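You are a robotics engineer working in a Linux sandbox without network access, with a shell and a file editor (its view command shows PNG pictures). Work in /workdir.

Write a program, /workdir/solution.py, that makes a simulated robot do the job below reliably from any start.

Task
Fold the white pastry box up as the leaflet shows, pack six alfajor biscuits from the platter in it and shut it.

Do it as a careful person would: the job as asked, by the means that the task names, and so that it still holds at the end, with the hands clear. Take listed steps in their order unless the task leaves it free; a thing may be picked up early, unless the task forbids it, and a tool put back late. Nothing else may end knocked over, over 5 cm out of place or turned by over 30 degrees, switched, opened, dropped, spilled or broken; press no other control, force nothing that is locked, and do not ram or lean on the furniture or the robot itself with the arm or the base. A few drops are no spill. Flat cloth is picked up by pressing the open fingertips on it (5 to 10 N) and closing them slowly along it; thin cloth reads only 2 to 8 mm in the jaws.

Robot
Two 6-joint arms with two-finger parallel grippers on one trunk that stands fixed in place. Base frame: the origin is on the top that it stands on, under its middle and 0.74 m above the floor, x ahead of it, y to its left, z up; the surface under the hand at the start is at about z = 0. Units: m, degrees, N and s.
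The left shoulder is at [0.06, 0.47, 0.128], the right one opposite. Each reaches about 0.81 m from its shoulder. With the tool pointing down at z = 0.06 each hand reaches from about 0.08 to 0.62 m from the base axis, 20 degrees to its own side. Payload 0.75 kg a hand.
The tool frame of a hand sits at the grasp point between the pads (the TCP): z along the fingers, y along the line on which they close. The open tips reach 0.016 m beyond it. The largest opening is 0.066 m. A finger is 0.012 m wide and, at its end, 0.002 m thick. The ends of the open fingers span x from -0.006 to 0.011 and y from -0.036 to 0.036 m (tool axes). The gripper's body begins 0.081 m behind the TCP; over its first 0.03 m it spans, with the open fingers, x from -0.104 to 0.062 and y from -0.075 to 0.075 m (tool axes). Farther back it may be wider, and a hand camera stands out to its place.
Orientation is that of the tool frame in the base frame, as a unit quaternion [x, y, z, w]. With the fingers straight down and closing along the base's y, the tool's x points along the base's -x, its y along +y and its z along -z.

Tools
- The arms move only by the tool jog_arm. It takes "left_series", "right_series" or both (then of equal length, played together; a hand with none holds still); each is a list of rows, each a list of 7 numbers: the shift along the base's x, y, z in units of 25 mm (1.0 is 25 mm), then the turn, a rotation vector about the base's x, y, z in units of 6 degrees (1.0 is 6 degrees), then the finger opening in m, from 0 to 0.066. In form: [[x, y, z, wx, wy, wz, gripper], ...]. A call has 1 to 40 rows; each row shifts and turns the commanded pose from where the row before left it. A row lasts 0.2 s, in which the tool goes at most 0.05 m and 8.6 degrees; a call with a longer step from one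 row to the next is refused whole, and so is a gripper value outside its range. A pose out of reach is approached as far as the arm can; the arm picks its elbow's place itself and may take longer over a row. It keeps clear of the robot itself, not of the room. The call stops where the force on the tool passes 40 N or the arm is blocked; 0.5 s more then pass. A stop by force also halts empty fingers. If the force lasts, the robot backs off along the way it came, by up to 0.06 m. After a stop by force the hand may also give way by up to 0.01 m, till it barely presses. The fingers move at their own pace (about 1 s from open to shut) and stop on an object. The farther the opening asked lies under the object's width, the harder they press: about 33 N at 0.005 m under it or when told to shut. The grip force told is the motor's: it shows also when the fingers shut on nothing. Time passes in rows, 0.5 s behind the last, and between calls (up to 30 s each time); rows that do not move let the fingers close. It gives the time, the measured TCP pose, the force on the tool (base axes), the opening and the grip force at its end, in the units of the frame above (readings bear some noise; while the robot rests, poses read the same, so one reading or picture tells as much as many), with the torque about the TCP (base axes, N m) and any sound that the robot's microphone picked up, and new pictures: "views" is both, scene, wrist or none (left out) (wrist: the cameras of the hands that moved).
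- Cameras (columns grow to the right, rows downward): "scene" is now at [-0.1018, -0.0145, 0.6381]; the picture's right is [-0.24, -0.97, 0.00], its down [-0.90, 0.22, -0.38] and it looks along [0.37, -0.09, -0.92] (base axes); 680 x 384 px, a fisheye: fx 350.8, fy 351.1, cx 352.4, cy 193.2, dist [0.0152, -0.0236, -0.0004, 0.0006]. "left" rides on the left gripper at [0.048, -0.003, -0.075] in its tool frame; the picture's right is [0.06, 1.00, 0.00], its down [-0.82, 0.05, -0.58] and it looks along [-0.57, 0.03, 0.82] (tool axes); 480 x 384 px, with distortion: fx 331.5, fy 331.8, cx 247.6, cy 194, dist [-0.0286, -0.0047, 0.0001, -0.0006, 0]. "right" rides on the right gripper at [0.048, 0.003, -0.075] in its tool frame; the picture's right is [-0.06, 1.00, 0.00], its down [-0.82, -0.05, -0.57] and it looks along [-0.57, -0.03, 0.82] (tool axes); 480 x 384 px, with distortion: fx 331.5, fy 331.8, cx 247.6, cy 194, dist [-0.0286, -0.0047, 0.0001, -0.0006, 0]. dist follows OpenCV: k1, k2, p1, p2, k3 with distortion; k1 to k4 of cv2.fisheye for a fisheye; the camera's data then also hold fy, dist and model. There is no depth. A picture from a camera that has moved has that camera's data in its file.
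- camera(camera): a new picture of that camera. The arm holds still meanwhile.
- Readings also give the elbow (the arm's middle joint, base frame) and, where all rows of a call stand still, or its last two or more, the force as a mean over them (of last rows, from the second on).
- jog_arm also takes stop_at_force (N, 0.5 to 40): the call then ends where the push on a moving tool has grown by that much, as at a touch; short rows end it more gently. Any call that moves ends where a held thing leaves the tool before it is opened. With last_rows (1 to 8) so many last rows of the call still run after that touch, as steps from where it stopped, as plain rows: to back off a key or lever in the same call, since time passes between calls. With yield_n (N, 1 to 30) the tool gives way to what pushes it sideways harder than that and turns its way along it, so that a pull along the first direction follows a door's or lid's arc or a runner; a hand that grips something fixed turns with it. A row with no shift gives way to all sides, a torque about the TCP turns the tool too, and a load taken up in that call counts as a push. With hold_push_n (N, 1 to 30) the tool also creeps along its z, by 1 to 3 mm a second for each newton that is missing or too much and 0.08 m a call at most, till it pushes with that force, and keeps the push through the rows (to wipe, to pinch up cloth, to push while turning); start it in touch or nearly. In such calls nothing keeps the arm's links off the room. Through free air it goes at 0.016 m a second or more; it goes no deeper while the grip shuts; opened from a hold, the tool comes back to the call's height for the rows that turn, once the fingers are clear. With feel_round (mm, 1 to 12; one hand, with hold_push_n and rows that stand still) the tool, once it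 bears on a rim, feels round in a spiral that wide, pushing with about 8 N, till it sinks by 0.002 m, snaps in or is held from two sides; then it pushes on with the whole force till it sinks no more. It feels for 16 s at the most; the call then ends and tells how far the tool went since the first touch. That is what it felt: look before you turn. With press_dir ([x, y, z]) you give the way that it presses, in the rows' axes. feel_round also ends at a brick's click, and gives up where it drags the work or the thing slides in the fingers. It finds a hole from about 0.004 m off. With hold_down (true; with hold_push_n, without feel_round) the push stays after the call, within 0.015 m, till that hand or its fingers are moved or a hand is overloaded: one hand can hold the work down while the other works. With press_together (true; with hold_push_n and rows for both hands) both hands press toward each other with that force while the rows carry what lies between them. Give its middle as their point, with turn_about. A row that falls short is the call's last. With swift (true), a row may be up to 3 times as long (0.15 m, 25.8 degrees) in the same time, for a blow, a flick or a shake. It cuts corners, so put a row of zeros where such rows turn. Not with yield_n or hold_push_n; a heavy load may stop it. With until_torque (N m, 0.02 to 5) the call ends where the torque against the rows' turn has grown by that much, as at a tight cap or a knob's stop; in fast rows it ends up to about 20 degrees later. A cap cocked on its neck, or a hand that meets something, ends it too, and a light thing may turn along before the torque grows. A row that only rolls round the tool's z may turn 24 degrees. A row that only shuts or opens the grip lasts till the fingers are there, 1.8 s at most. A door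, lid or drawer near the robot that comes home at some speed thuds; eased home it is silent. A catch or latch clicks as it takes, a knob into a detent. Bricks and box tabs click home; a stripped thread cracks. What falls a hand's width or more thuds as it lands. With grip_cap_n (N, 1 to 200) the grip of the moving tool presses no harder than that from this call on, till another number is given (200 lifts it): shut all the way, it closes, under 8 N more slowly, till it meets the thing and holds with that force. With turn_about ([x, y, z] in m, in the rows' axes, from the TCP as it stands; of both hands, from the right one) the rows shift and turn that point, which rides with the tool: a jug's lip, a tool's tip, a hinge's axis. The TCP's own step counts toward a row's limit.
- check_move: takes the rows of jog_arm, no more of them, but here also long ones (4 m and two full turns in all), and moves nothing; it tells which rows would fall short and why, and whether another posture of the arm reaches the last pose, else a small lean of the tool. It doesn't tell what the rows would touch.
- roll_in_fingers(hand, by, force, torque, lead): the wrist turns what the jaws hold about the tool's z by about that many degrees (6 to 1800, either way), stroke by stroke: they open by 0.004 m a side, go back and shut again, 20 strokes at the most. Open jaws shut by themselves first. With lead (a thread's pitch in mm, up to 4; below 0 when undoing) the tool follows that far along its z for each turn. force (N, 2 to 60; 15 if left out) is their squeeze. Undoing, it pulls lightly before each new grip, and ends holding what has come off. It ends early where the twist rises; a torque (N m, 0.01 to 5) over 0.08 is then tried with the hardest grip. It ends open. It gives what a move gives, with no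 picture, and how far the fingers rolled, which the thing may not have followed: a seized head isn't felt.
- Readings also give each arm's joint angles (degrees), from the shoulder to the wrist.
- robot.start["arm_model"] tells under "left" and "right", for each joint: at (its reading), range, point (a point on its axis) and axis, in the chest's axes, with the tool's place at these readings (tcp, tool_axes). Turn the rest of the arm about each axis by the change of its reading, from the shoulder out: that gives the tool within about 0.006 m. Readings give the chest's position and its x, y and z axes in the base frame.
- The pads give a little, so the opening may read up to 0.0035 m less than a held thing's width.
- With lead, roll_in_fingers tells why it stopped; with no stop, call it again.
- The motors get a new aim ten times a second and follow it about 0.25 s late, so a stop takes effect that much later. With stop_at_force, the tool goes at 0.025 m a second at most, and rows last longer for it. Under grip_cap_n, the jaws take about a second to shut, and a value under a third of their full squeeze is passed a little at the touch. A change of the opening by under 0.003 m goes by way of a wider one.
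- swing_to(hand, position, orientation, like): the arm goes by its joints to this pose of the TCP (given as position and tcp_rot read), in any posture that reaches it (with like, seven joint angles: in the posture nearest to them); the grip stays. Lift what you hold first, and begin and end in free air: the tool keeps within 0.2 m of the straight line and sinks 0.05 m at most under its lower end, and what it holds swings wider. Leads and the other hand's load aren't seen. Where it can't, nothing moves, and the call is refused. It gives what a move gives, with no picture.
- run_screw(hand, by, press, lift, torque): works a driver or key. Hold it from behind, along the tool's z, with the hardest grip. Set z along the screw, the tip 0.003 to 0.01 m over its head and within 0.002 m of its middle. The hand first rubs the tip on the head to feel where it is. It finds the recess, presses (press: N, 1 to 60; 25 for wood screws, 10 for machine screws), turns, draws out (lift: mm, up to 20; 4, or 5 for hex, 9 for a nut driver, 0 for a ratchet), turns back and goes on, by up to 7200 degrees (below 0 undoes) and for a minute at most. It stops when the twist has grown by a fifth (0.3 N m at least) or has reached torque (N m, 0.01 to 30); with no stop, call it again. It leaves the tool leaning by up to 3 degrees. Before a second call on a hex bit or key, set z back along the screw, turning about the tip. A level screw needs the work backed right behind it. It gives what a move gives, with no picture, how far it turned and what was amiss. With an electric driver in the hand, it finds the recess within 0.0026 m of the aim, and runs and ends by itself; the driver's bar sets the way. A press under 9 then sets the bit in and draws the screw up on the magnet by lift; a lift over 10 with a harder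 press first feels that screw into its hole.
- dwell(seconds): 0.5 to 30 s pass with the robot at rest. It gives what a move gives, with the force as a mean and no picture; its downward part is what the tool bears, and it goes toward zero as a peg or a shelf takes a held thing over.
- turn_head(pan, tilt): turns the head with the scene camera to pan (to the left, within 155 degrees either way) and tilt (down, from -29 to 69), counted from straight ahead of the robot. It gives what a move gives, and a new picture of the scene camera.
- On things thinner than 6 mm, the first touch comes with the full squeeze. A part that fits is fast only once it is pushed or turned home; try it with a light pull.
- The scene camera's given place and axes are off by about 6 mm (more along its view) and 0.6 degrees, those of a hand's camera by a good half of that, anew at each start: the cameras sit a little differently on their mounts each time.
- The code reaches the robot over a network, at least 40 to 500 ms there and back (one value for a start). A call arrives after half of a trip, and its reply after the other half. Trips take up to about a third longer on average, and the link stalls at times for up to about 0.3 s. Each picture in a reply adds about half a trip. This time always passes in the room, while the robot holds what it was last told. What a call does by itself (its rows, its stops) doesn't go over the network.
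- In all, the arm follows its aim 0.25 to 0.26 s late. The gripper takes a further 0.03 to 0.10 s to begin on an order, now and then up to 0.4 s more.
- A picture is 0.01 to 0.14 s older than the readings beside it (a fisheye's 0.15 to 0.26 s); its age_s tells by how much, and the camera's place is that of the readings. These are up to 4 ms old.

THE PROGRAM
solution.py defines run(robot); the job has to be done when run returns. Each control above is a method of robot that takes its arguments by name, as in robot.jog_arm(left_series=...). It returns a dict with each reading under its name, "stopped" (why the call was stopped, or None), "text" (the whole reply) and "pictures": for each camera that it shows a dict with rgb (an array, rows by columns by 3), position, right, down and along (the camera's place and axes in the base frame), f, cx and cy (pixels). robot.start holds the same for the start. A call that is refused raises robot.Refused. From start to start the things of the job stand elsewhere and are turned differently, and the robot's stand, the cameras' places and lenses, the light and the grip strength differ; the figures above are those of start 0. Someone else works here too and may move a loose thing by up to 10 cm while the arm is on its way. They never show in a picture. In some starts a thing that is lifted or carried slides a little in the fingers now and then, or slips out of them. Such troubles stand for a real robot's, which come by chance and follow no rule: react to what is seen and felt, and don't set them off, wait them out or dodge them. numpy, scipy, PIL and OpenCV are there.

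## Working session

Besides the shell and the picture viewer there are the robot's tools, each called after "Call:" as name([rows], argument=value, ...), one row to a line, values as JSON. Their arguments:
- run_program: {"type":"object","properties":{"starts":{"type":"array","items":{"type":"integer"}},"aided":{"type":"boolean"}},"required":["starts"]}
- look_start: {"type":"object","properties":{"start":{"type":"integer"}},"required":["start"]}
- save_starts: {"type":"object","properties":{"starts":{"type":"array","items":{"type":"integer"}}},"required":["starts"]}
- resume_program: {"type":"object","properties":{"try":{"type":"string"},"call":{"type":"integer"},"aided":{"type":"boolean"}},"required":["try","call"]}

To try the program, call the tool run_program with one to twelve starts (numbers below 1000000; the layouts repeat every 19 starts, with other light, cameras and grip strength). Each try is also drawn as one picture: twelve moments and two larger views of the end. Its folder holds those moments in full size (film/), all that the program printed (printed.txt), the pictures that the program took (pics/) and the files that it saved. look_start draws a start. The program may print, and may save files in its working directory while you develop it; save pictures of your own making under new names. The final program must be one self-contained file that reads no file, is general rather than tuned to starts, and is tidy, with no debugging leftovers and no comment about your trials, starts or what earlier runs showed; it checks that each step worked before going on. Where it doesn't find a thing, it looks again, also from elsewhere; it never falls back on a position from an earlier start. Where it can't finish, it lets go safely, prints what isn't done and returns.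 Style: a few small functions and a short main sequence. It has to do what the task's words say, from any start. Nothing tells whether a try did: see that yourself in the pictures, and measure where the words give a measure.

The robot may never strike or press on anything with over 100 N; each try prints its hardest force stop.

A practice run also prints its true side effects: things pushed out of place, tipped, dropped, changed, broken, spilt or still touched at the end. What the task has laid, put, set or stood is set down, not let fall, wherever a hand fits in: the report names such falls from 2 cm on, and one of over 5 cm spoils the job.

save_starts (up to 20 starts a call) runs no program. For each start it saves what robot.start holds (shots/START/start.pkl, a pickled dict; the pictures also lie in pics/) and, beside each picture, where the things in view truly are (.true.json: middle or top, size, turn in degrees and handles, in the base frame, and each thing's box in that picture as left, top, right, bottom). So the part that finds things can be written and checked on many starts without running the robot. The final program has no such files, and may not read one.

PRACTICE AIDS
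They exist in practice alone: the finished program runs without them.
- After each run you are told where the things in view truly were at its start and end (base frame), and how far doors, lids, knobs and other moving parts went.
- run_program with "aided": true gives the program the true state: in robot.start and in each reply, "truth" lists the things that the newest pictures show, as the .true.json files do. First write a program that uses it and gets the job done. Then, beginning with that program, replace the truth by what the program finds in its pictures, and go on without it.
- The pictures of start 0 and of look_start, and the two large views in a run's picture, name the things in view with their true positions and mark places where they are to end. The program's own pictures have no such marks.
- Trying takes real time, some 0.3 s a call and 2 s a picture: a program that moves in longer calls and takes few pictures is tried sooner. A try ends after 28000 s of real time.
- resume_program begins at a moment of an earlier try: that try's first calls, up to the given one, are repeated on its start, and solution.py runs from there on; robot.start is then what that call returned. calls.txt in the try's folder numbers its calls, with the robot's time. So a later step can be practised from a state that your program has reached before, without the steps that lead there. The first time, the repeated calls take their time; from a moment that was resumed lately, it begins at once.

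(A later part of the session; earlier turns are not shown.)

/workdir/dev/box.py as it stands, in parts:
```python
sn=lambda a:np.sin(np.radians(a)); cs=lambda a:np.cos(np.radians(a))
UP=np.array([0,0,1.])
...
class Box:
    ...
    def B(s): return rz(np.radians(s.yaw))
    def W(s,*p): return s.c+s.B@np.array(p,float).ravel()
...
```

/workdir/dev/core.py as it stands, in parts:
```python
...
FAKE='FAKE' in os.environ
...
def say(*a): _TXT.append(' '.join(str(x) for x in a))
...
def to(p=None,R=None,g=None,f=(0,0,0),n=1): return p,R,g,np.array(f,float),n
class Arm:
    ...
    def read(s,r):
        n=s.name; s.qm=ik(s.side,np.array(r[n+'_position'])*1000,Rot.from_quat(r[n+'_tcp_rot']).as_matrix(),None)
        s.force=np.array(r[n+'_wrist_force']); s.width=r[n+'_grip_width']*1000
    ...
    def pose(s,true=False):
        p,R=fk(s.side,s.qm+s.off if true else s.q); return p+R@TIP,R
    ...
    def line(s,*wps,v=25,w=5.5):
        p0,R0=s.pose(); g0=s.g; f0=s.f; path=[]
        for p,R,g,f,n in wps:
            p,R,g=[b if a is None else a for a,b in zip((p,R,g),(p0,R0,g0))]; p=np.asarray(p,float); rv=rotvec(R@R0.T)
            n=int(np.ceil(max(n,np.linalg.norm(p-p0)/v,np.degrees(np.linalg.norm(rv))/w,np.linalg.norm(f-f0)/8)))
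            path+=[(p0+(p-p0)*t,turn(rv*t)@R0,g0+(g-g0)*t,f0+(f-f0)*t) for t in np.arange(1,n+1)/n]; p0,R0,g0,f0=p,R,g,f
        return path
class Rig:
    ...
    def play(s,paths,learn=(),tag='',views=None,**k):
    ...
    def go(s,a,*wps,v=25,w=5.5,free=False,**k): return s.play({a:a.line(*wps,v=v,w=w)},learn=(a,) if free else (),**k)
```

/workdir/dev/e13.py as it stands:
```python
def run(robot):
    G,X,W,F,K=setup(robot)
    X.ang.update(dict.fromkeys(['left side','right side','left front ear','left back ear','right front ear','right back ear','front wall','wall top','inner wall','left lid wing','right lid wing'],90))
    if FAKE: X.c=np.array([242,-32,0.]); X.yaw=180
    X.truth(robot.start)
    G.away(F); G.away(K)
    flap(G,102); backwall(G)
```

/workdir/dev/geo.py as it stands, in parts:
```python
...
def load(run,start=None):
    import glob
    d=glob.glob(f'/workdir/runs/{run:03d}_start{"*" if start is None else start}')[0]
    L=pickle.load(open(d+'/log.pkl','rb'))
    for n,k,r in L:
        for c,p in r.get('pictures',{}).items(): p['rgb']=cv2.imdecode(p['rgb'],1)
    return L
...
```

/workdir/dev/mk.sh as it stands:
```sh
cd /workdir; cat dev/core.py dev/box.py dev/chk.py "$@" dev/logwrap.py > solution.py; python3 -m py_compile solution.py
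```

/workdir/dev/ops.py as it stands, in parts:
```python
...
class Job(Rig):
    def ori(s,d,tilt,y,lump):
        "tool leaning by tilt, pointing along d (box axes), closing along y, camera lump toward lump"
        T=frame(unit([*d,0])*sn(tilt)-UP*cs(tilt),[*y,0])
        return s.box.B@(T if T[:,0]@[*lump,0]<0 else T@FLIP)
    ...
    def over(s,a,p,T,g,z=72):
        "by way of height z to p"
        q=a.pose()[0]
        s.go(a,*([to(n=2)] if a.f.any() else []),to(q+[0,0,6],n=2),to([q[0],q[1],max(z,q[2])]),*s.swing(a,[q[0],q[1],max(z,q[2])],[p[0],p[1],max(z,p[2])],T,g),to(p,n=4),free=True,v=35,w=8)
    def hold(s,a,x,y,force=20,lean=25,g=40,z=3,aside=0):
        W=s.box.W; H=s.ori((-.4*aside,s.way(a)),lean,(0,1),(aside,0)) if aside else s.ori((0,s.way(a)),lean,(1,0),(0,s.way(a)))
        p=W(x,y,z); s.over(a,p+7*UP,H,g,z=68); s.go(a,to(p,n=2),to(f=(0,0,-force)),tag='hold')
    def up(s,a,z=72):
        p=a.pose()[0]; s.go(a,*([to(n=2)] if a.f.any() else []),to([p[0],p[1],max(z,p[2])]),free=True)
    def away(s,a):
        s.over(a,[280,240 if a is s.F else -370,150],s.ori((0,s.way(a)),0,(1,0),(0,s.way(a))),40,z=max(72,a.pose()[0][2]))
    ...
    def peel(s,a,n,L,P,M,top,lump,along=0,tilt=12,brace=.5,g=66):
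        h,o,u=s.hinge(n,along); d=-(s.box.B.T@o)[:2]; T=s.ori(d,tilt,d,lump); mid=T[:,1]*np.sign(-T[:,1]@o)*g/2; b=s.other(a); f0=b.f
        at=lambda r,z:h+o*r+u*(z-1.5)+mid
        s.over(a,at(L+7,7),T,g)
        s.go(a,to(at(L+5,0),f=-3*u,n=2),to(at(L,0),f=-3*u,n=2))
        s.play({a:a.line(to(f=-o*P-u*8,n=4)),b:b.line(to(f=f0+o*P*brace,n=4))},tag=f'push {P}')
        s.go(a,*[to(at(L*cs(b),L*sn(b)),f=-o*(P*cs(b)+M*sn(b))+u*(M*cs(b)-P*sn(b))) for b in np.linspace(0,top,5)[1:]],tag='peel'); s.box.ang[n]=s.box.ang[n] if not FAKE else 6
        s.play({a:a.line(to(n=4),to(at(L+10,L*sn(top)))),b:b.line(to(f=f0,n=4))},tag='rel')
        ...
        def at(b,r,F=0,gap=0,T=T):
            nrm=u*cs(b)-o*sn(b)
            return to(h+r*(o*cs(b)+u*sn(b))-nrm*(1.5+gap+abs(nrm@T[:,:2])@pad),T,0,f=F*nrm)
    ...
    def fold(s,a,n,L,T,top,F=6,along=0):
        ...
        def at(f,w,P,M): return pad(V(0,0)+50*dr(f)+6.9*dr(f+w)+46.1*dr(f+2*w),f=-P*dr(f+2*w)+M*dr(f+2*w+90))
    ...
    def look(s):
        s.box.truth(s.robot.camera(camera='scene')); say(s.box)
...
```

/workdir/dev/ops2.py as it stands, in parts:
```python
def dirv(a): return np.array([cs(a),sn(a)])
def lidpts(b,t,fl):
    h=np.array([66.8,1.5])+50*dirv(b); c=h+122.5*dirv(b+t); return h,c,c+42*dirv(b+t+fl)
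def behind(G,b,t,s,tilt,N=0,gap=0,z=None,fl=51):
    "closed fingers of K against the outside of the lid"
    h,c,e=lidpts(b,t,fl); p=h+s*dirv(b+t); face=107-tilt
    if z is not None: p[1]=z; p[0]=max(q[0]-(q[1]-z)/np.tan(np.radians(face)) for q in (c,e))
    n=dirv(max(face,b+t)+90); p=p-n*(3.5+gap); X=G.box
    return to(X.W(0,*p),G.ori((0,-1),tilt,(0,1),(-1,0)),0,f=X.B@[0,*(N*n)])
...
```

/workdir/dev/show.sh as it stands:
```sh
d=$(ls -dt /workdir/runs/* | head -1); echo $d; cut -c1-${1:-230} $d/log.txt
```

Call:
resume_program(try="032_start12", call=176, aided=true)

```text
start 12: the program ran to its end; ended at 605 s after 41 calls; force stops 0; side effects: none; picture: runs/036_start12/film.png
truly, at the start (base frame, m): white pastry box middle [0.25, -0.077, 0.002], turned 174.0 degrees; alfajor biscuit middle [0.224, 0.169, 0.017], turned 106.0 degrees; white pastry box inside top [0.25, -0.078, 0.003], turned 174.0 degrees; alfajor biscuit middle [0.141, 0.234, 0.017], turned -104.0 degrees; alfajor biscuit middle [0.149, 0.161, 0.017], turned -154.0 degrees; alfajor biscuit middle [0.298, 0.177, 0.017], turned 6.0 degrees; alfajor biscuit middle [0.291, 0.25, 0.017], turned 56.0 degrees; alfajor biscuit middle [0.216, 0.242, 0.017], turned 156.0 degrees; white pastry box left lid wing middle [0.334, -0.268, 0.002], turned to 0.0 degrees (shut 90.0, open 0.0); white pastry box lid flap middle [0.223, -0.336, 0.002], turned to 0.0 degrees (shut 90.0, open 0.0); white pastry box lid middle [0.232, -0.254, 0.002], turned to -0.0 degrees (shut 90.0, open 0.0); platter middle [0.22, 0.206, 0.006], turned 96.0 degrees; white pastry box left back ear middle [0.354, -0.179, 0.002], turned to 0.0 degrees (shut 90.0, open 0.0); white pastry box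 back wall middle [0.241, -0.168, 0.002], turned to -0.0 degrees (shut 90.0, open 0.0); white pastry box right lid wing middle [0.129, -0.246, 0.002], turned to 0.0 degrees (shut 90.0, open 0.0); white pastry box left side middle [0.364, -0.089, 0.002], turned to -0.0 degrees (shut 90.0, open 0.0)
truly, at the end (base frame, m): white pastry box middle [0.243, -0.031, 0.002], turned -180.0 degrees; alfajor biscuit middle [0.224, 0.169, 0.017], turned 106.0 degrees; white pastry box inside top [0.243, -0.033, 0.003], turned -180.0 degrees; alfajor biscuit middle [0.141, 0.234, 0.017], turned -104.0 degrees; alfajor biscuit middle [0.149, 0.161, 0.017], turned -154.0 degrees; alfajor biscuit middle [0.298, 0.177, 0.017], turned 6.0 degrees; alfajor biscuit middle [0.291, 0.25, 0.017], turned 56.0 degrees; alfajor biscuit middle [0.216, 0.242, 0.017], turned 156.0 degrees; white pastry box lid flap middle [0.245, -0.274, 0.022], turned to 81.1 degrees (shut 90.0, open 0.0); platter middle [0.22, 0.206, 0.006], turned 96.0 degrees; white pastry box left lid wing middle [0.328, -0.212, 0.02], turned to 91.9 degrees (shut 90.0, open 0.0); white pastry box lid middle [0.244, -0.209, 0.002], turned to -0.0 degrees (shut 90.0, open 0.0); white pastry box wall top middle [0.242, 0.032, 0.052], turned to 79.8 degrees (shut 90.0, open 0.0); white pastry box right lid wing middle [0.16, -0.213, 0.02], turned to 91.5 degrees (shut 90.0, open 0.0); white pastry box front wall middle [0.242, 0.036, 0.027], turned to 89.5 degrees (shut 90.0, open 0.0); white pastry box left front ear middle [0.303, 0.033, 0.027], turned to 89.6 degrees (shut 90.0, open 0.0)
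truly, parts that move: white pastry box left lid wing turns from 90 (shut) to 0 (open) degrees: 0 at the start, 0 to 92 on the way, 91.9 at the end; white pastry box lid flap turns from 90 (shut) to 0 (open) degrees: 0 at the start, 0 to 155.4 on the way, 81.1 at the end; white pastry box lid turns from 90 (shut) to 0 (open) degrees: -0 at the start, -0.1 to 0.2 on the way, -0 at the end; white pastry box left back ear turns from 90 (shut) to 0 (open) degrees: 0 at the start, 0 to 89.7 on the way, 89.7 at the end; white pastry box back wall turns from 90 (shut) to 0 (open) degrees: -0 at the start, -0.1 to 0.1 on the way, 0.1 at the end; white pastry box right lid wing turns from 90 (shut) to 0 (open) degrees: 0 at the start, 0 to 91.6 on the way, 91.5 at the end; white pastry box left side turns from 90 (shut) to 0 (open) degrees: -0 at the start, -0 to 88.7 on the way, 88.7 at the end; white pastry box wall top turns from 90 (shut) to 0 (open) degrees: 79.8 at the start, 79.8 to 79.8 on the way, 79.8 at the end
```

```bash
cd /workdir; bash dev/show.sh 190 | grep -v '!!' | sed -n '/^18 /,$p'
```

```text
18 t559  l [241 -34  10] e [0.5 0.5 1.4] F [ 2 -4  4] g 0.0  | IW=99
19 t561 hold l [241 -34   3] e [-1.3  0.4  0.9] F [ 2 -7 24] g 0.0  | 
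20 t567  r [ 241 -307    5] e [-1.1 -1.1  0.8] F [1 0 5] g 0.0  | 
21 t568 0 0 r [ 242 -293    7] e [-0.5  0.5 -0. ] F [-6 -4  2] g 0.0  | BW=1 LF=56
22 t569 5 6 r [ 242 -272    7] e [ 0.8 -5.1 -2.6] F [ -6 -20   6] g 0.0  | LF=82
23 t571 9 11 r [ 242 -251   11] e [ 3.7 -3.  -1.1] F [-5 -8  5] g 0.0  | B 242 -29 180 LF=155
24 t573 13 15 r [ 244 -233   26] e [0.4 1.2 0. ] F [-5 -3  3] g 0.0  | LF=139
25 t574 18 19 r [ 244 -216   50] e [2.  0.9 0.9] F [ 2  0 -6] g 0.0  | LF=81
26 t576 25 23 r [ 243 -197   78] e [1.1 0.9 1. ] F [ 0  0 -7] g 0.0  | B 242 -30 180
27 t577 (35, 28, 72, 58, 2) r [ 243 -173   93] e [0.4 1.2 2. ] F [ 1 -2 -6] g 0.0  | 
28 t579 (48, 33, 60, 55, 3) r [ 243 -143   97] e [-0.2  1.6 -0.1] F [-4 -5  1] g 0.0  | 
29 t581 (60, 36, 48, 50, 4) r [ 242 -120   93] e [-0.8  2.   0.7] F [-4 -6  1] g 0.0  | 
30 t582 (72, 36, 36, 45, 6) r [ 242 -104   84] e [-1.2  1.8 -0.8] F [-4 -6  1] g 0.0  | 
31 t583 (82, 35, 28, 42, 8) r [242 -94  78] e [-2.   2.8 -2.1] F [-3 -6  0] g 0.0  | 
32 t584 (90, 36, 25, 40, 11) r [242 -85  74] e [-2.8  2.1 -4.1] F [-4 -7  2] g 0.0  | BW=0
33 t586 (75, 30, 30, 45) r [ 243 -107   80] e [ 0.6  2.  -1. ] F [ 5  7 -2] g 0.0  | 
34 t587 (60, 25, 45, 50) r [ 243 -131   89] e [ 1.1  1.8 -1.4] F [ 6  8 -2] g 0.0  | B 242 -30 181
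35 t589 (45, 20, 65, 55) r [ 243 -164   93] e [ 0.8  1.4 -0.3] F [ 6  6 -3] g 0.0  | 
36 t590 (35, 12, 85, 55) r [ 244 -200   89] e [ 0.5  1.8 -0.5] F [ 5  5 -4] g 0.0  | 
37 t592  r [ 244 -245  130] e [ 1.2  2.1 -1.1] F [ 0  1 -5] g 0.0  | 
38 t597  r [ 280 -370  150] e [0.4 0.9 0.2] F [ 5  1 -1] g 40.0  | 
39 t599  l [241 -34  72] e [-0.3  1.1 -2.3] F [-1  2 -7] g 0.0  | B 243 -31 181
40 t604  l [280 240 150] e [-0.5 -1.2  3.8] F [ 7 -8  2] g 40.0  | BW=1
   B 243 -31 180.5 FW=89.5 WT=79.8 IW=99.2 BW=1 LF=81.1 LS=88.7 LFE=89.6 LBE=89.7 LLW=91.9 RS=88.7 RFE=89.6 RBE=88.9 RLW=91.5
```

```bash
cd /workdir; python3 - <<'E'
s=open('dev/ops2.py').read()
a=s.index('def behind')
s=s[:a]+'''def behind(G,b,t,s,tilt,N=0,gap=0):
    "closed fingers of K against the outside of the lid"
    h,c,e=lidpts(b,t,0); face=max(107-tilt,b+t); p=c-(122.5-s)*dirv(face); n=dirv(face+90); p=p-n*(3.5+gap); X=G.box
    return to(X.W(0,*p),G.ori((0,-1),tilt,(0,1),(-1,0)),0,f=X.B@[0,*(N*n)])
def flap(G,top):
    F,K,X=G.F,G.K,G.box
    n='lid flap'; G.hold(F,0,155,g=0,lean=31,force=26,aside=-.01)
    for P in (20,22,26):
        G.peel(K,n,42,P,3,36,(-1,0),tilt=14,g=30)
        if X.ang[n]>4 or FAKE: break
    G.fold(K,n,42,G.ori((0,-1),30,(0,1),(-1,0)),top); G.up(K); G.up(F)
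def backwall(G):
    F,K,X=G.F,G.K,G.box; at=lambda *a,**k:behind(G,*a,**k); fl=X.ang['lid flap']
    G.hold(F,0,10,g=0,lean=26,aside=-.01,force=22)
    def grip(b,t,be,g,out=0):
        c=lidpts(b,t,0)[1]; return to(X.W(0,*(c+(20+out)*dirv(b+t+be))),G.ori((0,-1),90-b-t-be,(0,1),(-1,0)),g)
    G.over(K,*grip(0,0,fl,26,30)[:3]); G.go(K,grip(0,0,fl,26)); G.go(K,grip(0,0,fl,0)[:4]+(4,),tag='grip')
    for k in (.25,.5,.75,1): G.go(K,*[grip(46*u,18*u,fl-28*u,0) for u in k-np.array([2,1,0])/12],v=15,tag=f'lift {k}')
    G.go(K,*[grip(21+25*u,6+12*u,fl-28*u,0) for u in (.8,.6,.4,.2,0)],tag='down'); G.go(K,grip(21,6,fl,26)[:4]+(3,),grip(21,6,fl,26,32),tag='off')
    b,t=X.ang['back wall'],X.ang['lid']
    if FAKE: b,t=21,6
    G.go(K,to(X.W(0,235,135)),to(X.W(0,262,75),at(b,t,60,56)[1],0),at(b,t,62,56,gap=22),at(b,t,58,56,gap=5),tag='in')
    for v in ((28,10,58,57,2),(38,15,58,58,2),(50,21,58,55,3),(62,27,58,50,4),(74,32,58,45,5),(84,35,58,42,6),(90,36,58,40,8)):
        G.go(K,at(*v),v=10,tag=f'{v}',views='scene' if v[0]==90 else None)
    for v in ((75,30,58,45),(60,24,58,50),(45,16,58,55),(35,10,70,55)): G.go(K,at(*v,gap=2),v=15,tag=f'{v}')
    G.up(F)
def shut(G):
    F,K,X=G.F,G.K,G.box; at=lambda *a,**k:behind(G,*a,**k)
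    T=G.ori((0,1),45,(1,0),(0,1)); p=X.W(0,-60,57)
    G.over(F,p+8*UP,T,44,z=80); G.go(F,to(p,n=2),to(f=-22*UP),tag='stop')
    b,t=(45,16) if FAKE else (X.ang['back wall'],X.ang['lid'])
    G.go(K,at(b,t,48,55,gap=6),at(b,t,48,55))
    for v in ((58,22,48,52,3),(72,28,48,46,4),(84,34,48,40,6),(90,40,48,36,8),(90,48,48,34,9),(90,58,48,32,10)): G.go(K,at(*v),v=10,tag=f'{v}')
    T=G.ori((0,1),55,(1,0),(0,1))
    def on(t,be,r=22,N=0,gap=0):
        c=lidpts(90,t,0)[1]; n=dirv(180+t+be); return to(X.W(0,*(c+r*dirv(90+t+be)-n*(3+gap))),T,44,f=X.B@[0,*(N*n)])
    fl=X.ang['lid flap']
    G.go(F,to(n=2),to(X.W(0,-78,66)),on(58,fl,gap=14),tag='off',views='scene')
    for t,be,N in ((60,fl,0),(63,98,6),(66,104,10),(70,104,10),(74,104,10)):
        G.play({F:F.line(on(t,be,N=N)[:4]+(2,)),K:K.line(at(90,t,48,32,12)[:4]+(2,))},tag=f'tuck {t}')
    G.go(F,to(F.pose()[0]+X.B@[0,-25,12],n=3),tag='off',views='scene')
    G.go(K,at(90,80,48,30,16)[:4]+(3,),tag='down')
    G.over(F,X.W(0,-42,82),G.ori((0,1),30,(1,0),(0,1)),44,z=90); G.go(F,to(X.W(0,-42,56),n=5),to(f=-14*UP,n=2),tag='press')
    G.up(K,100); G.up(F,100); G.away(K); G.away(F); G.look(); G.robot.dwell(seconds=10); G.look()
'''
open('dev/ops2.py','w').write(s)
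E
sed -i 's/flap(G,102); backwall(G)/flap(G,168); backwall(G); shut(G)/' dev/e13.py;  bash dev/mk.sh dev/ops.py dev/ops2.py dev/e13.py; python3 dev/fake.py | tail -38
```

```text
   !! l reach 16@17/22   << 4 t15  l [ 242 -187   10] e [ -2.2   2.9
   !! l left back ear 10@1/6   << 5 t17 hold l [ 242 -187    3] e [ -6.5  
   !! l left back ear 10@0/4   << 8 t24 push 20 r [ 242 -299    4] e [ 4.5
   !! l left back ear 10@0/5   << 10 t28 rel r [ 242 -309   28] e [ 1.2 -0
   !! l left back ear 10@0/7, l reach 15@6/7   << 17 t43  l [ 242 -187   72] e [ 5.9 -4.4 
   !! l reach 14@1/14   << 18 t47  l [242 -42  10] e [ -3.2   5.9 -
   !! r table 4@20/22   << 29 t70 in r [ 242 -221   20] e [6.4 3.  
   !! r table 18@0/4   << 30 t71 (28, 10, 58, 57, 2) r [ 242 -201 
   !! hands 18@2/3   << 35 t78 (84, 35, 58, 42, 6) r [242 -79 10
   !! hands 8@1/2   << 36 t79 (90, 36, 58, 40, 8) r [242 -68 10
   !! hands 18@0/3   << 37 t80 (75, 30, 58, 45) r [ 242 -102  10
   !! hands 18@17/18   << 59 t116  l [242  10  82] e [-0.1 -0.9 -0
   !! hands 6@4/7   << 60 t118 press l [242  10  56] e [ -4.9  
   !! hands 6@0/4   << 61 t120  r [242 -52 100] e [ 4.9  2.6 15
   !! hands 6@2/4   << 62 t121  l [242  10 100] e [ 2.  -4.  21
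   !! hands 6@1/22   << 63 t126  r [ 280 -370  150] e [-0.2 -1.6
   B 242 -32 180.0 FW=90 WT=90 IW=90 LF=87.496 LS=90 LFE=90 LBE=90 LLW=90 RS=90 RFE=90 RBE=90 RLW=90 time 129.89999999999992
```

```bash
cd /workdir; python3 - <<'E'
s=open('dev/ops2.py').read()
s=s.replace("at(b,t,60,56)[1],0),at(b,t,62,56,gap=22),at(b,t,58,56,gap=5)","at(b,t,60,53)[1],0),at(b,t,68,53,gap=18),at(b,t,66,53,gap=4)")
s=s.replace("((28,10,58,57,2),(38,15,58,58,2),(50,21,58,55,3),(62,27,58,50,4),(74,32,58,45,5),(84,35,58,42,6),(90,36,58,40,8))","((28,10,64,56,2),(38,15,62,58,2),(50,21,62,55,3),(62,27,62,52,4),(74,32,62,50,5),(84,34,62,48,6),(88,34,62,48,8))")
s=s.replace("((75,30,58,45),(60,24,58,50),(45,16,58,55)","((75,30,62,50),(60,24,62,52),(45,16,62,55)")
s=s.replace("at(90,80,48,30,16)","at(90,80,48,38,16)").replace("G.ori((0,1),30,(1,0),(0,1)),44,z=90)","G.ori((0,1),42,(1,0),(0,1)),44,z=90)")
open('dev/ops2.py','w').write(s)
E
bash dev/mk.sh dev/ops.py dev/ops2.py dev/e13.py; python3 dev/fake.py | tail -8
```

```text
   !! l left back ear 10@0/5   << 10 t28 rel r [ 242 -309   28] e [ 1.2 -0
   !! l left back ear 10@0/7, l reach 15@6/7   << 17 t43  l [ 242 -187   72] e [ 5.9 -4.4 
   !! l reach 14@1/14   << 18 t47  l [242 -42  10] e [ -3.2   5.9 -
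   !! r table 17@20/22   << 29 t70 in r [ 242 -227   25] e [6.5 3.  
   !! hands 16@2/3   << 35 t78 (84, 34, 62, 48, 6) r [242 -78 10
   !! hands 10@0/1   << 36 t79 (88, 34, 62, 48, 8) r [242 -71 10
   !! hands 18@0/3   << 37 t80 (75, 30, 62, 50) r [ 242 -101  11
   B 242 -32 180.0 FW=90 WT=90 IW=90 LF=87.496 LS=90 LFE=90 LBE=90 LLW=90 RS=90 RFE=90 RBE=90 RLW=90 time 128.89999999999992
```

Call:
resume_program(try="032_start12", call=176, aided=true)

```text
start 12: the program ran to its end; ended at 594 s after 36 calls; force stops 1, the hardest at 40 N; side effects: wj box is still touched; wj box lid is still touched; picture: runs/037_start12/film.png
truly, at the start (base frame, m): white pastry box middle [0.25, -0.077, 0.002], turned 174.0 degrees; alfajor biscuit middle [0.224, 0.169, 0.017], turned 106.0 degrees; white pastry box inside top [0.25, -0.078, 0.003], turned 174.0 degrees; alfajor biscuit middle [0.141, 0.234, 0.017], turned -104.0 degrees; alfajor biscuit middle [0.149, 0.161, 0.017], turned -154.0 degrees; alfajor biscuit middle [0.298, 0.177, 0.017], turned 6.0 degrees; alfajor biscuit middle [0.291, 0.25, 0.017], turned 56.0 degrees; alfajor biscuit middle [0.216, 0.242, 0.017], turned 156.0 degrees; white pastry box left lid wing middle [0.334, -0.268, 0.002], turned to 0.0 degrees (shut 90.0, open 0.0); white pastry box lid flap middle [0.223, -0.336, 0.002], turned to 0.0 degrees (shut 90.0, open 0.0); white pastry box lid middle [0.232, -0.254, 0.002], turned to -0.0 degrees (shut 90.0, open 0.0); platter middle [0.22, 0.206, 0.006], turned 96.0 degrees; white pastry box left back ear middle [0.354, -0.179, 0.002], turned to 0.0 degrees (shut 90.0, open 0.0); white pastry box back wall middle [0.241, -0.168, 0.002], turned to -0.0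 degrees (shut 90.0, open 0.0); white pastry box right lid wing middle [0.129, -0.246, 0.002], turned to 0.0 degrees (shut 90.0, open 0.0); white pastry box left side middle [0.364, -0.089, 0.002], turned to -0.0 degrees (shut 90.0, open 0.0)
truly, at the end (base frame, m): white pastry box middle [0.243, -0.019, 0.002], turned -180.0 degrees; alfajor biscuit middle [0.224, 0.169, 0.017], turned 106.0 degrees; white pastry box inside top [0.243, -0.02, 0.003], turned -180.0 degrees; alfajor biscuit middle [0.141, 0.234, 0.017], turned -104.0 degrees; alfajor biscuit middle [0.149, 0.161, 0.017], turned -154.0 degrees; alfajor biscuit middle [0.298, 0.177, 0.017], turned 6.0 degrees; alfajor biscuit middle [0.291, 0.25, 0.017], turned 56.0 degrees; alfajor biscuit middle [0.216, 0.242, 0.017], turned 156.0 degrees; white pastry box lid middle [0.243, -0.07, 0.111], turned to 14.4 degrees (shut 90.0, open 0.0); white pastry box back wall middle [0.243, -0.085, 0.027], turned to 89.8 degrees (shut 90.0, open 0.0); white pastry box inner wall middle [0.243, 0.041, 0.028], turned to 99.2 degrees (shut 90.0, open 0.0); white pastry box lid flap middle [0.243, -0.035, 0.166], turned to 90.0 degrees (shut 90.0, open 0.0); white pastry box left back ear middle [0.305, -0.082, 0.027], turned to 90.1 degrees (shut 90.0, open 0.0); white pastry box front wall middle [0.243, 0.048, 0.027], turned to 89.5 degrees (shut 90.0, open 0.0); white pastry box wall top middle [0.243, 0.045, 0.052], turned to 79.8 degrees (shut 90.0, open 0.0); white pastry box right back ear middle [0.182, -0.082, 0.027], turned to 89.9 degrees (shut 90.0, open 0.0)
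truly, parts that move: white pastry box left lid wing turns from 90 (shut) to 0 (open) degrees: 0 at the start, 0 to 92 on the way, 91.9 at the end; white pastry box lid flap turns from 90 (shut) to 0 (open) degrees: 0 at the start, 0 to 172 on the way, 90 at the end; white pastry box lid turns from 90 (shut) to 0 (open) degrees: -0 at the start, -0.1 to 22.9 on the way, 14.4 at the end; white pastry box left back ear turns from 90 (shut) to 0 (open) degrees: 0 at the start, 0 to 90.3 on the way, 90.1 at the end; white pastry box back wall turns from 90 (shut) to 0 (open) degrees: -0 at the start, -0.1 to 90.6 on the way, 89.8 at the end; white pastry box right lid wing turns from 90 (shut) to 0 (open) degrees: 0 at the start, 0 to 91.6 on the way, 91.6 at the end; white pastry box left side turns from 90 (shut) to 0 (open) degrees: -0 at the start, -0 to 88.7 on the way, 88.7 at the end; white pastry box wall top turns from 90 (shut) to 0 (open) degrees: 79.8 at the start, 79.8 to 79.8 on the way, 79.8 at the end
Traceback (most recent call last):
  File "solution.py", line 397, in run
    try: _run(w)
         ~~~~^^^
  File "solution.py", line 382, in run
    flap(G,168); backwall(G); shut(G)
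                 ~~~~~~~~^^^
  File "solution.py", line 355, in backwall
    G.go(K,at(*v),v=10,tag=f'{v}',views='scene' if v[0]==90 else None)
    ~~~~^^^^^^^^^^^^^^^^^^^^^^^^^^^^^^^^^^^^^^^^^^^^^^^^^^^^^^^^^^^^^^
  File "solution.py", line 97, in go
    def go(s,a,*wps,v=25,w=5.5,free=False,**k): return s.play({a:a.line(*wps,v=v,w=w)},learn=(a,) if free else (),**k)
                                                       ~~~~~~^^^^^^^^^^^^^^^^^^^^^^^^^^^^^^^^^^^^^^^^^^^^^^^^^^^^^^^^^
  File "solution.py", line 95, in play
    raise RuntimeError(bad)
RuntimeError: stopped in row 1 (right hand): the force on the tool passed its limit at 40 N (the readings are from after the stop); the commanded pose is now the measured one
```

```bash
cd /workdir; bash dev/show.sh 190 | grep -v '!!' | grep -v '|  *$'
```

```text
/workdir/runs/037_start12
4 t522  l [ 242 -187   10] e [-1.6  2.4 -0. ] F [ 2 -5  4] g 0.0  | BW=-0 LS=89 RBE=89
8 t532 push 20 r [ 242 -299    4] e [-0.2  0.4 -0.1] F [ -6 -23  21] g 32.9 
8 t532 push 20 l [ 242 -187    3] e [-2.9 -0.2  0.3] F [ 6 -9 19] g 0.0  | B 241 -32 180
9 t534 peel r [ 242 -291   28] e [ 0.2 -1.1 -3. ] F [  0 -13  -4] g 32.2  | LF=35
10 t536 rel r [ 242 -309   28] e [ 1.5  1.3 -1.2] F [ 5  6 -3] g 30.1 
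10 t536 rel l [ 242 -187    3] e [-2.5  0.7  0.6] F [-4  8 24] g 0.0  | B 241 -31 180 LF=16
12 t541 under r [ 242 -309    0] e [-0.  -2.9 -1.1] F [ -9 -22  16] g 0.0  | LF=15
13 t543 90 r [ 242 -274   34] e [-0.  -0.4 -1.2] F [-4 -7  0] g 0.0  | B 241 -30 180 LF=90
14 t547 168 r [ 242 -239   10] e [-1.7 -1.4 -3.8] F [ 2 -2 12] g 0.0  | LF=172
15 t549 back r [ 242 -284   29] e [1.2 0.8 0.2] F [ 7  4 -4] g 0.0  | B 241 -31 180 LF=90
17 t553  l [ 242 -187   72] e [-1.   0.8 -4.2] F [ 0  2 -6] g 0.0  | B 242 -31 180
18 t557  l [242 -41  10] e [1.1 0.6 2.4] F [ 1 -3  4] g 0.0  | IW=99
19 t559 hold l [242 -41   3] e [0.  0.4 0.8] F [ 4 -9 26] g 0.0  | B 241 -31 180
20 t563  r [ 243 -271   51] e [ 0.1 -0.2 -0.2] F [2 1 4] g 26.0  | BW=1
22 t566 grip r [ 243 -270   21] e [-1.1 -1.5 -2. ] F [-4 -5  3] g 1.9  | LF=91
23 t568 lift 0.25 r [ 243 -261   65] e [-0.4 -1.7 -2.5] F [-4 -9 -3] g 1.9  | BW=9 L=8 LF=83
24 t569 lift 0.5 r [ 242 -241  105] e [ 0.7 -1.8 -1.3] F [ -2 -10  -1] g 1.9  | BW=19 L=14 LF=75
25 t571 lift 0.75 r [ 242 -212  139] e [ 1.1 -1.4  0.1] F [ -4 -13  -2] g 1.9  | BW=35 LF=70
26 t573 lift 1 r [ 242 -174  164] e [ 1.6 -1.3  0.9] F [ -5 -14   1] g 1.9  | BW=49 LF=64
27 t575 down r [ 243 -244   93] e [-0.1 -0.8  1.2] F [4 5 1] g 1.9  | BW=22 L=5 LF=90
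28 t577 off r [ 242 -230  121] e [-0.   0.7 -0.8] F [-1 -4 -4] g 26.4  | BW=18
29 t582 in r [ 243 -230   16] e [-0.6  0.2  1.4] F [ 0 -2 -6] g 0.0  | B 241 -30 180 BW=20 L=3
30 t584 (28, 10, 64, 56, 2) r [ 241 -204   53] e [0.1 1.  1.4] F [ 1 -2 -7] g 0.0  | BW=33 L=6
31 t586 (38, 15, 62, 58, 2) r [ 241 -177   80] e [-0.   0.1 -0.1] F [ 1 -2 -7] g 0.0  | BW=43 L=9
32 t588 (50, 21, 62, 55, 3) r [ 242 -153   97] e [0.1 0.3 0.1] F [ 1 -2 -7] g 0.0  | BW=57 L=10
33 t589 (62, 27, 62, 52, 4) r [ 242 -125  108] e [-0.9  0.9 -0.3] F [-5 -8  0] g 0.0  | BW=72
34 t590 (74, 32, 62, 50, 5) r [242 -97 110] e [-0.4  1.1 -1.3] F [-3 -8  1] g 0.0  | BW=87
35 t592 (84, 34, 62, 48, 6) r [242 -76 108] e [-0.3  0.  -2.6] F [ -3 -10   0] g 0.0  | BW=90 L=23
36 t593 (88, 34, 62, 48, 8) r [242 -69 106] e [ 1.8 -7.1 -1.6] F [ 0 -2  0] g 0.0 stopped in row 1 (right hand): the force on the tool passed its limit at 40 N (the readings are from after t
```

```bash
cd /workdir; python3 - <<'E'
s=open('dev/ops2.py').read()
s=s.replace("G.hold(F,0,10,g=0,lean=26,aside=-.01,force=22)","G.hold(F,0,-6,g=0,lean=25,aside=-.01,force=22)")
s=s.replace("((28,10,64,56,2),(38,15,62,58,2),(50,21,62,55,3),(62,27,62,52,4),(74,32,62,50,5),(84,34,62,48,6),(88,34,62,48,8))","((33,6,64,56,2),(45,9,62,58,2),(58,10,62,55,3),(72,11,62,52,4),(84,12,62,50,5),(90,12,62,50,6))")
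s=s.replace("((75,30,62,50),(60,24,62,52),(45,16,62,55),(35,10,70,55))","((75,10,62,50),(60,7,62,54),(45,3,62,58),(36,0,62,58))")
s=s.replace("(45,16) if FAKE","(45,3) if FAKE").replace("at(b,t,48,55,gap=6),at(b,t,48,55)","at(b,t,52,59,gap=6),at(b,t,52,59)")
s=s.replace("((58,22,48,52,3),(72,28,48,46,4),(84,34,48,40,6),(90,40,48,36,8),(90,48,48,34,9),(90,58,48,32,10))","((58,8,52,56,3),(72,13,52,50,4),(84,18,52,44,6),(90,26,52,40,7),(90,38,50,36,8),(90,48,48,34,9),(90,58,48,32,10))")
open('dev/ops2.py','w').write(s)
E
bash dev/mk.sh dev/ops.py dev/ops2.py dev/e13.py; python3 dev/fake.py | tail -4
```

```text
   !! l left back ear 10@0/7, l reach 15@6/7   << 17 t43  l [ 242 -187   72] e [ 5.9 -4.4 
   !! l reach 14@1/15   << 18 t47  l [242 -26  10] e [ -3.3   5.8 -
   !! r table 17@20/22   << 29 t70 in r [ 242 -227   25] e [6.5 3.  
   B 242 -32 180.0 FW=90 WT=90 IW=90 LF=87.496 LS=90 LFE=90 LBE=90 LLW=90 RS=90 RFE=90 RBE=90 RLW=90 time 129.29999999999993
```

Call:
resume_program(try="032_start12", call=176, aided=true)

```text
start 12: the program ran to its end; ended at 636 s after 59 calls; force stops 1, the hardest at 44 N; side effects: wj box lid is still touched; wj box flap is still touched; picture: runs/038_start12/film.png
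truly, at the start (base frame, m): white pastry box middle [0.25, -0.077, 0.002], turned 174.0 degrees; alfajor biscuit middle [0.224, 0.169, 0.017], turned 106.0 degrees; white pastry box inside top [0.25, -0.078, 0.003], turned 174.0 degrees; alfajor biscuit middle [0.141, 0.234, 0.017], turned -104.0 degrees; alfajor biscuit middle [0.149, 0.161, 0.017], turned -154.0 degrees; alfajor biscuit middle [0.298, 0.177, 0.017], turned 6.0 degrees; alfajor biscuit middle [0.291, 0.25, 0.017], turned 56.0 degrees; alfajor biscuit middle [0.216, 0.242, 0.017], turned 156.0 degrees; white pastry box left lid wing middle [0.334, -0.268, 0.002], turned to 0.0 degrees (shut 90.0, open 0.0); white pastry box lid flap middle [0.223, -0.336, 0.002], turned to 0.0 degrees (shut 90.0, open 0.0); white pastry box lid middle [0.232, -0.254, 0.002], turned to -0.0 degrees (shut 90.0, open 0.0); platter middle [0.22, 0.206, 0.006], turned 96.0 degrees; white pastry box left back ear middle [0.354, -0.179, 0.002], turned to 0.0 degrees (shut 90.0, open 0.0); white pastry box back wall middle [0.241, -0.168, 0.002], turned to -0.0 degrees (shut 90.0, open 0.0); white pastry box right lid wing middle [0.129, -0.246, 0.002], turned to 0.0 degrees (shut 90.0, open 0.0); white pastry box left side middle [0.364, -0.089, 0.002], turned to -0.0 degrees (shut 90.0, open 0.0)
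truly, at the end (base frame, m): white pastry box middle [0.244, -0.025, 0.001], turned 180.0 degrees; alfajor biscuit middle [0.224, 0.169, 0.017], turned 106.0 degrees; alfajor biscuit middle [0.141, 0.234, 0.017], turned -104.0 degrees; alfajor biscuit middle [0.149, 0.161, 0.017], turned -154.0 degrees; alfajor biscuit middle [0.298, 0.177, 0.017], turned 6.0 degrees; alfajor biscuit middle [0.291, 0.25, 0.017], turned 56.0 degrees; alfajor biscuit middle [0.216, 0.242, 0.017], turned 156.0 degrees; white pastry box lid middle [0.244, -0.037, 0.072], turned to 75.0 degrees (shut 90.0, open 0.0); white pastry box lid flap middle [0.245, 0.028, 0.074], turned to 87.3 degrees (shut 90.0, open 0.0); white pastry box wall top middle [0.245, 0.039, 0.052], turned to 83.4 degrees (shut 90.0, open 0.0); white pastry box back wall middle [0.244, -0.093, 0.027], turned to 85.4 degrees (shut 90.0, open 0.0); white pastry box inner wall middle [0.245, 0.035, 0.028], turned to 95.8 degrees (shut 90.0, open 0.0); white pastry box front wall middle [0.245, 0.042, 0.027], turned to 89.4 degrees (shut 90.0, open 0.0); white pastry box left back ear middle [0.305, -0.089, 0.027], turned to 89.2 degrees (shut 90.0, open 0.0); white pastry box right back ear middle [0.182, -0.088, 0.027], turned to 89.2 degrees (shut 90.0, open 0.0); white pastry box left lid wing middle [0.328, -0.029, 0.056], turned to 91.5 degrees (shut 90.0, open 0.0)
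truly, parts that move: white pastry box left lid wing turns from 90 (shut) to 0 (open) degrees: 0 at the start, 0 to 92 on the way, 91.5 at the end; white pastry box lid flap turns from 90 (shut) to 0 (open) degrees: 0 at the start, 0 to 172 on the way, 87.3 at the end; white pastry box lid turns from 90 (shut) to 0 (open) degrees: -0 at the start, -0 to 75 on the way, 75 at the end; white pastry box left back ear turns from 90 (shut) to 0 (open) degrees: 0 at the start, 0 to 92.6 on the way, 89.2 at the end; white pastry box back wall turns from 90 (shut) to 0 (open) degrees: -0 at the start, -0.1 to 90.7 on the way, 85.4 at the end; white pastry box right lid wing turns from 90 (shut) to 0 (open) degrees: 0 at the start, 0 to 91.6 on the way, 91.6 at the end; white pastry box left side turns from 90 (shut) to 0 (open) degrees: -0 at the start, -0 to 88.7 on the way, 88.7 at the end; white pastry box wall top turns from 90 (shut) to 0 (open) degrees: 79.8 at the start, 79.8 to 83.4 on the way, 83.4 at the end
Traceback (most recent call last):
  File "solution.py", line 397, in run
    try: _run(w)
         ~~~~^^^
  File "solution.py", line 382, in run
    flap(G,168); backwall(G); shut(G)
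                              ~~~~^^^
  File "solution.py", line 374, in shut
    G.over(F,X.W(0,-42,82),G.ori((0,1),42,(1,0),(0,1)),44,z=90); G.go(F,to(X.W(0,-42,56),n=5),to(f=-14*UP,n=2),tag='press')
    ~~~~~~^^^^^^^^^^^^^^^^^^^^^^^^^^^^^^^^^^^^^^^^^^^^^^^^^^^^^
  File "solution.py", line 196, in over
    s.go(a,*([to(n=2)] if a.f.any() else []),to(q+[0,0,6],n=2),to([q[0],q[1],max(z,q[2])]),*s.swing(a,[q[0],q[1],max(z,q[2])],[p[0],p[1],max(z,p[2])],T,g),to(p,n=4),free=True,v=35,w=8)
    ~~~~^^^^^^^^^^^^^^^^^^^^^^^^^^^^^^^^^^^^^^^^^^^^^^^^^^^^^^^^^^^^^^^^^^^^^^^^^^^^^^^^^^^^^^^^^^^^^^^^^^^^^^^^^^^^^^^^^^^^^^^^^^^^^^^^^^^^^^^^^^^^^^^^^^^^^^^^^^^^^^^^^^^^^^^^^^^^^^^^
  File "solution.py", line 97, in go
    def go(s,a,*wps,v=25,w=5.5,free=False,**k): return s.play({a:a.line(*wps,v=v,w=w)},learn=(a,) if free else (),**k)
                                                       ~~~~~~^^^^^^^^^^^^^^^^^^^^^^^^^^^^^^^^^^^^^^^^^^^^^^^^^^^^^^^^^
  File "solution.py", line 95, in play
    raise RuntimeError(bad)
RuntimeError: stopped in row 14 (left hand): the force on the tool passed its limit at 44 N (the readings are from after the stop); the commanded pose is now the measured one
```

```bash
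cd /workdir; bash dev/show.sh 190 | grep -v '!!' | grep -v '|  *$' | sed -n '/^2[6-9] /,$p'
```

```text
26 t573 lift 1 r [ 243 -176  164] e [ 0.3 -1.3  0.7] F [ -4 -13   0] g 1.9  | BW=49 LF=64
27 t575 down r [ 244 -246   93] e [-0.7 -0.6  1.2] F [2 5 1] g 1.9  | B 242 -32 180 BW=22 L=6 LF=91
29 t583 in r [ 243 -227   27] e [0.1 0.2 0.8] F [ 0 -3 -6] g 0.0  | BW=24 L=4 LF=90
30 t584 (33, 6, 64, 56, 2) r [ 243 -202   58] e [0.1 1.1 0.4] F [ 0 -1 -7] g 0.0  | BW=35 L=7
31 t586 (45, 9, 62, 58, 2) r [ 243 -174   85] e [-0.2  0.3 -0.1] F [ 2 -2 -7] g 0.0  | B 242 -32 181 BW=45 L=10
32 t588 (58, 10, 62, 55, 3) r [ 244 -152  100] e [-0.1  1.   0.2] F [ 2 -2 -6] g 0.0  | BW=58
33 t589 (72, 11, 62, 52, 4) r [ 243 -126  110] e [-0.4  1.4 -0.8] F [-3 -7  0] g 0.0  | B 241 -32 180
34 t591 (84, 12, 62, 50, 5) r [ 241 -101  113] e [-0.6  1.  -0.5] F [-3 -7  0] g 0.0  | BW=86
35 t592 (90, 12, 62, 50, 6) r [242 -90 113] e [-1.5  1.7 -0.8] F [-4 -8  2] g 0.0  | BW=90 L=12
36 t594 (75, 10, 62, 50) r [ 242 -123  111] e [-0.1  0.5 -1.1] F [ 5  7 -3] g 0.0  | L=7
37 t595 (60, 7, 62, 54) r [ 241 -153  100] e [ 0.1  0.5 -0.5] F [ 6  5 -4] g 0.0  | BW=60 L=5
38 t597 (45, 3, 62, 58) r [ 241 -180   79] e [ 0.   1.1 -1.1] F [0 2 4] g 0.0  | BW=47 L=4
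39 t598 (36, 0, 62, 58) r [ 241 -203   54] e [-0.9  1.5 -0.6] F [0 1 5] g 0.0  | BW=39 L=3
42 t608 stop l [241  28  57] e [-0.4  0.8 -0.3] F [ 0  3 26] g 44.3  | B 242 -33 180 BW=41
43 t610  r [ 242 -181   64] e [-0.6  0.6 -0.9] F [ 1  0 -7] g 0.0  | BW=44
44 t612 (58, 8, 52, 56, 3) r [ 242 -150   90] e [-0.3  1.4  1.2] F [ 1 -2 -8] g 0.0  | tilt1
45 t613 (72, 13, 52, 50, 4) r [ 242 -123  101] e [-1.2  1.3  0.2] F [-5 -8  0] g 0.0  | L=5
46 t615 (84, 18, 52, 44, 6) r [242 -97 103] e [-0.4  1.7 -0.3] F [-3 -8  0] g 0.0  | BW=90 L=6
47 t616 (90, 26, 52, 40, 7) r [242 -80 100] e [-0.5  1.4 -0.8] F [-5 -9  0] g 0.0  | L=25 LFE=91 RFE=91
48 t618 (90, 38, 50, 36, 8) r [242 -72  93] e [-0.1  1.4 -2.3] F [-3 -9  1] g 0.0  | tilt0 L=39 LFE=90 RFE=90
49 t619 (90, 48, 48, 34, 9) r [242 -66  86] e [-0.7  1.3 -1.9] F [-2 -9  2] g 0.0  | L=49
50 t620 (90, 58, 48, 32, 10) r [242 -61  80] e [-1.2  1.  -3.9] F [-3 -8  2] g 0.0  | L=60
51 t622 off l [242  30 107] e [ 0.6  0.6 -0.4] F [  5 -10  -3] g 44.6  | L=61
52 t623 tuck 60 l [241  20  95] e [ 0.   1.1 -0.7] F [-3  9  2] g 44.6 
52 t623 tuck 60 r [242 -60  79] e [-2.3  1.2 -5.7] F [-2 -4  4] g 0.0  | B 241 -33 180 L=64
53 t625 tuck 63 l [241  20  87] e [-0.6 -0.1 -1.3] F [0 3 3] g 44.6 
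53 t625 tuck 63 r [241 -58  76] e [-2.2 -0.7 -7.1] F [ 2 -1  8] g 0.0  | BW=89 L=71 LF=91 RBE=90
54 t626 tuck 66 l [240  19  80] e [ 0.2 -0.5  4.9] F [ 0 13 11] g 44.3 
54 t626 tuck 66 r [241 -57  74] e [-2.2 -2.7 -5.6] F [ -5 -17  14] g 0.0  | BW=88 L=72 LF=89 RBE=89
55 t627 tuck 70 l [240  20  72] e [ 0.7 -2.3 12.8] F [-2 14 16] g 44.3 
55 t627 tuck 70 r [241 -56  71] e [-2.1 -4.1 -2.6] F [  0 -15  23] g 0.0  | BW=87 L=73
56 t628 tuck 74 l [241  22  63] e [ 0.2 -3.9 20.9] F [-4 20 20] g 44.0 
56 t628 tuck 74 r [241 -55  68] e [-2.1 -5.6  0.4] F [ -4 -24  27] g 0.0  | WT=82 IW=97
57 t630 off l [241  47  75] e [ 0.1 -1.5 -0.5] F [ 5 -8 -4] g 44.6  | B 241 -32 180 FW=89 WT=83 IW=96 BW=90 L=69 LF=93
58 t632 down r [241 -52  63] e [-0.9  3.1  5.4] F [ 0 -5 28] g 0.0  | B 242 -25 180 BW=91 LF=94 LBE=93
59 t636  l [242  17  82] e [2.5 7.9 6.5] F [0 4 6] g 44.6 stopped in row 14 (left hand): the force on the tool passed its limit at 44 N (the readings are from after the stop); the commanded 
```

```bash
cd /workdir; python3 - <<'E'
s=open('dev/ops2.py').read()
a=s.index('def shut')
s=s[:a]+'''def pack(G):
    F,K,X=G.F,G.K,G.box
    r=G.robot.camera(camera='scene'); B=[np.array(x['centre'][:2])*1000 for x in (G.robot.truth if FAKE else r['truth']) if x['name'].startswith('alfajor')] if not FAKE else [np.array([224.,169])]*6
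    say(np.array(B))
    for b,(x,y,yaw,tilt) in zip(B,((-54,27,0,10),(54,27,0,-10),(-54,-23,0,10),(54,-23,0,-10),(0,27,30,0),(0,-23,30,0))):
        T=G.ori((1,0),0,(1,0),(0,1))
        G.over(F,[*b,42],T,58,z=66); G.go(F,to([*b,16],n=3),free=True,tag='at')
        G.go(F,to(g=0,n=1),grip_cap_n=3.5,tag='grip'); say(G.last['left_grip_force'])
        T=G.ori((-1,0),tilt,(cs(yaw),sn(yaw)),(0,1)); p=X.W(x,y,8+abs(tilt)*.36)
        G.over(F,p+22*UP,T,0,z=66); G.go(F,to(p,n=4),free=True,tag='in')
        G.go(F,to(g=46,n=1),to(n=1),to(p-T[:,2]*22,n=2),to(p-T[:,2]*56),tag='out')
    G.go(F,to(g=44),grip_cap_n=200)
    r=G.robot.camera(camera='scene'); say(np.array([X.B.T@(np.array(x['centre'])*1000-X.c) for x in r['truth'] if x['name'].startswith('alfajor')]))
def shut(G):
    F,K,X=G.F,G.K,G.box; at=lambda *a,**k:behind(G,*a,**k)
    T=G.ori((0,1),45,(1,0),(0,1)); p=X.W(0,-60,57)
    G.over(F,p+8*UP,T,44,z=80); G.go(F,to(p,n=2),to(f=-22*UP),tag='stop')
    b,t=41,3
    G.go(K,at(b,t,76,59,gap=6),at(b,t,76,59))
    for v in ((58,8,76,56,2),(72,12,76,50,3),(84,16,76,44,4),(90,24,76,40,4),(90,38,76,36,3),(90,48,76,34,3),(90,56,76,32,3)): G.go(K,at(*v),v=10,tag=f'{v}')
    T=G.ori((0,1),55,(1,0),(0,1))
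    def on(t,be,r=24,N=0,gap=0):
        c=lidpts(90,t,0)[1]; n=dirv(180+t+be); return to(X.W(0,*(c+r*dirv(90+t+be)-n*(3+gap))),T,44,f=X.B@[0,*(N*n)])
    fl=X.ang['lid flap']
    G.go(F,to(n=2),to(X.W(0,-78,66)),on(56,fl,gap=12),tag='off',views='scene')
    for t,be,N in ((56,fl,0),(57,100,5),(60,108,8),(65,108,8),(70,108,8),(74,106,8)):
        G.play({F:F.line(on(t,be,N=N)[:4]+(2,)),K:K.line(at(90,t,76,32,4)[:4]+(2,))},tag=f'tuck {t}')
    G.go(F,to(F.pose()[0]+X.B@[0,-25,12],n=3),tag='off',views='scene')
    for t in (80,85,90): G.go(K,at(90,t,76,32,6)[:4]+(2,),tag='down')
    G.go(K,to(f=-12*UP,n=2),tag='press')
    G.up(K,100); G.away(K); G.up(F,100); G.away(F); G.look(); G.robot.dwell(seconds=10); G.look()
'''
open('dev/ops2.py','w').write(s)
E
sed -i 's/backwall(G); shut(G)/backwall(G); pack(G); shut(G)/' dev/e13.py; python3 -c "
import json;print([x for x in json.load(open('shots/12/pics/000_scene.true.json'))['things'] if 'alf' in x['name']][0])"
bash dev/mk.sh dev/ops.py dev/ops2.py dev/e13.py; python3 dev/fake.py | tail -12
```

```text
{'name': 'alfajor biscuit', 'centre': [0.224, 0.169, 0.017], 'size': [0.041, 0.041, 0.018], 'yaw': 106.0, 'tilt': 0, 'foot_top_z': [0.008, 0.026], 'box': [342, 124, 362, 143]}
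   !! l left back ear 10@0/7, l reach 15@6/7   << 17 t43  l [ 242 -187   72] e [ 5.9 -4.4 
   !! l reach 14@1/15   << 18 t47  l [242 -26  10] e [ -3.3   5.8 -
   !! r table 17@20/22   << 29 t70 in r [ 242 -227   25] e [6.5 3.  
   !! l reach 18@13/18   << 45 t96  l [296 -59  34] e [-1.4 -1.5 -7.
   !! l reach 21@5/6   << 47 t100 out l [286 -59  67] e [ 0.9 -5.6
   !! l reach 19@1/17   << 48 t104  l [224 169  42] e [0.9 0.2 6.8]
   !! l reach 25@5/6   << 53 t114 out l [198 -59  67] e [ 5.2 -4.4
   !! l reach 23@1/17   << 54 t118  l [224 169  42] e [2.3 0.5 5.9]
   !! l reach 22@13/18   << 69 t150  l [242 -59  30] e [-1.  -0.9 -6
   !! l reach 22@5/6   << 71 t154 out l [242 -59  64] e [ 1.8 -5.6
   !! l reach 21@1/17   << 72 t158  l [224 169  42] e [1.4 0.2 6.4]
   B 242 -32 180.0 FW=90 WT=90 IW=90 LF=87.496 LS=90 LFE=90 LBE=90 LLW=90 RS=90 RFE=90 RBE=90 RLW=90 time 211.19999999999993
```

```bash
cd /workdir; sed -i 's/to(\[\*b,16\],n=3)/to([*b,14],n=3)/; s/X.W(x,y,8+abs(tilt)\*.36)/X.W(x,y,9.5+abs(tilt)*.3)/' dev/ops2.py; bash dev/mk.sh dev/ops.py dev/ops2.py dev/e13.py
```

```text
(no output)
```

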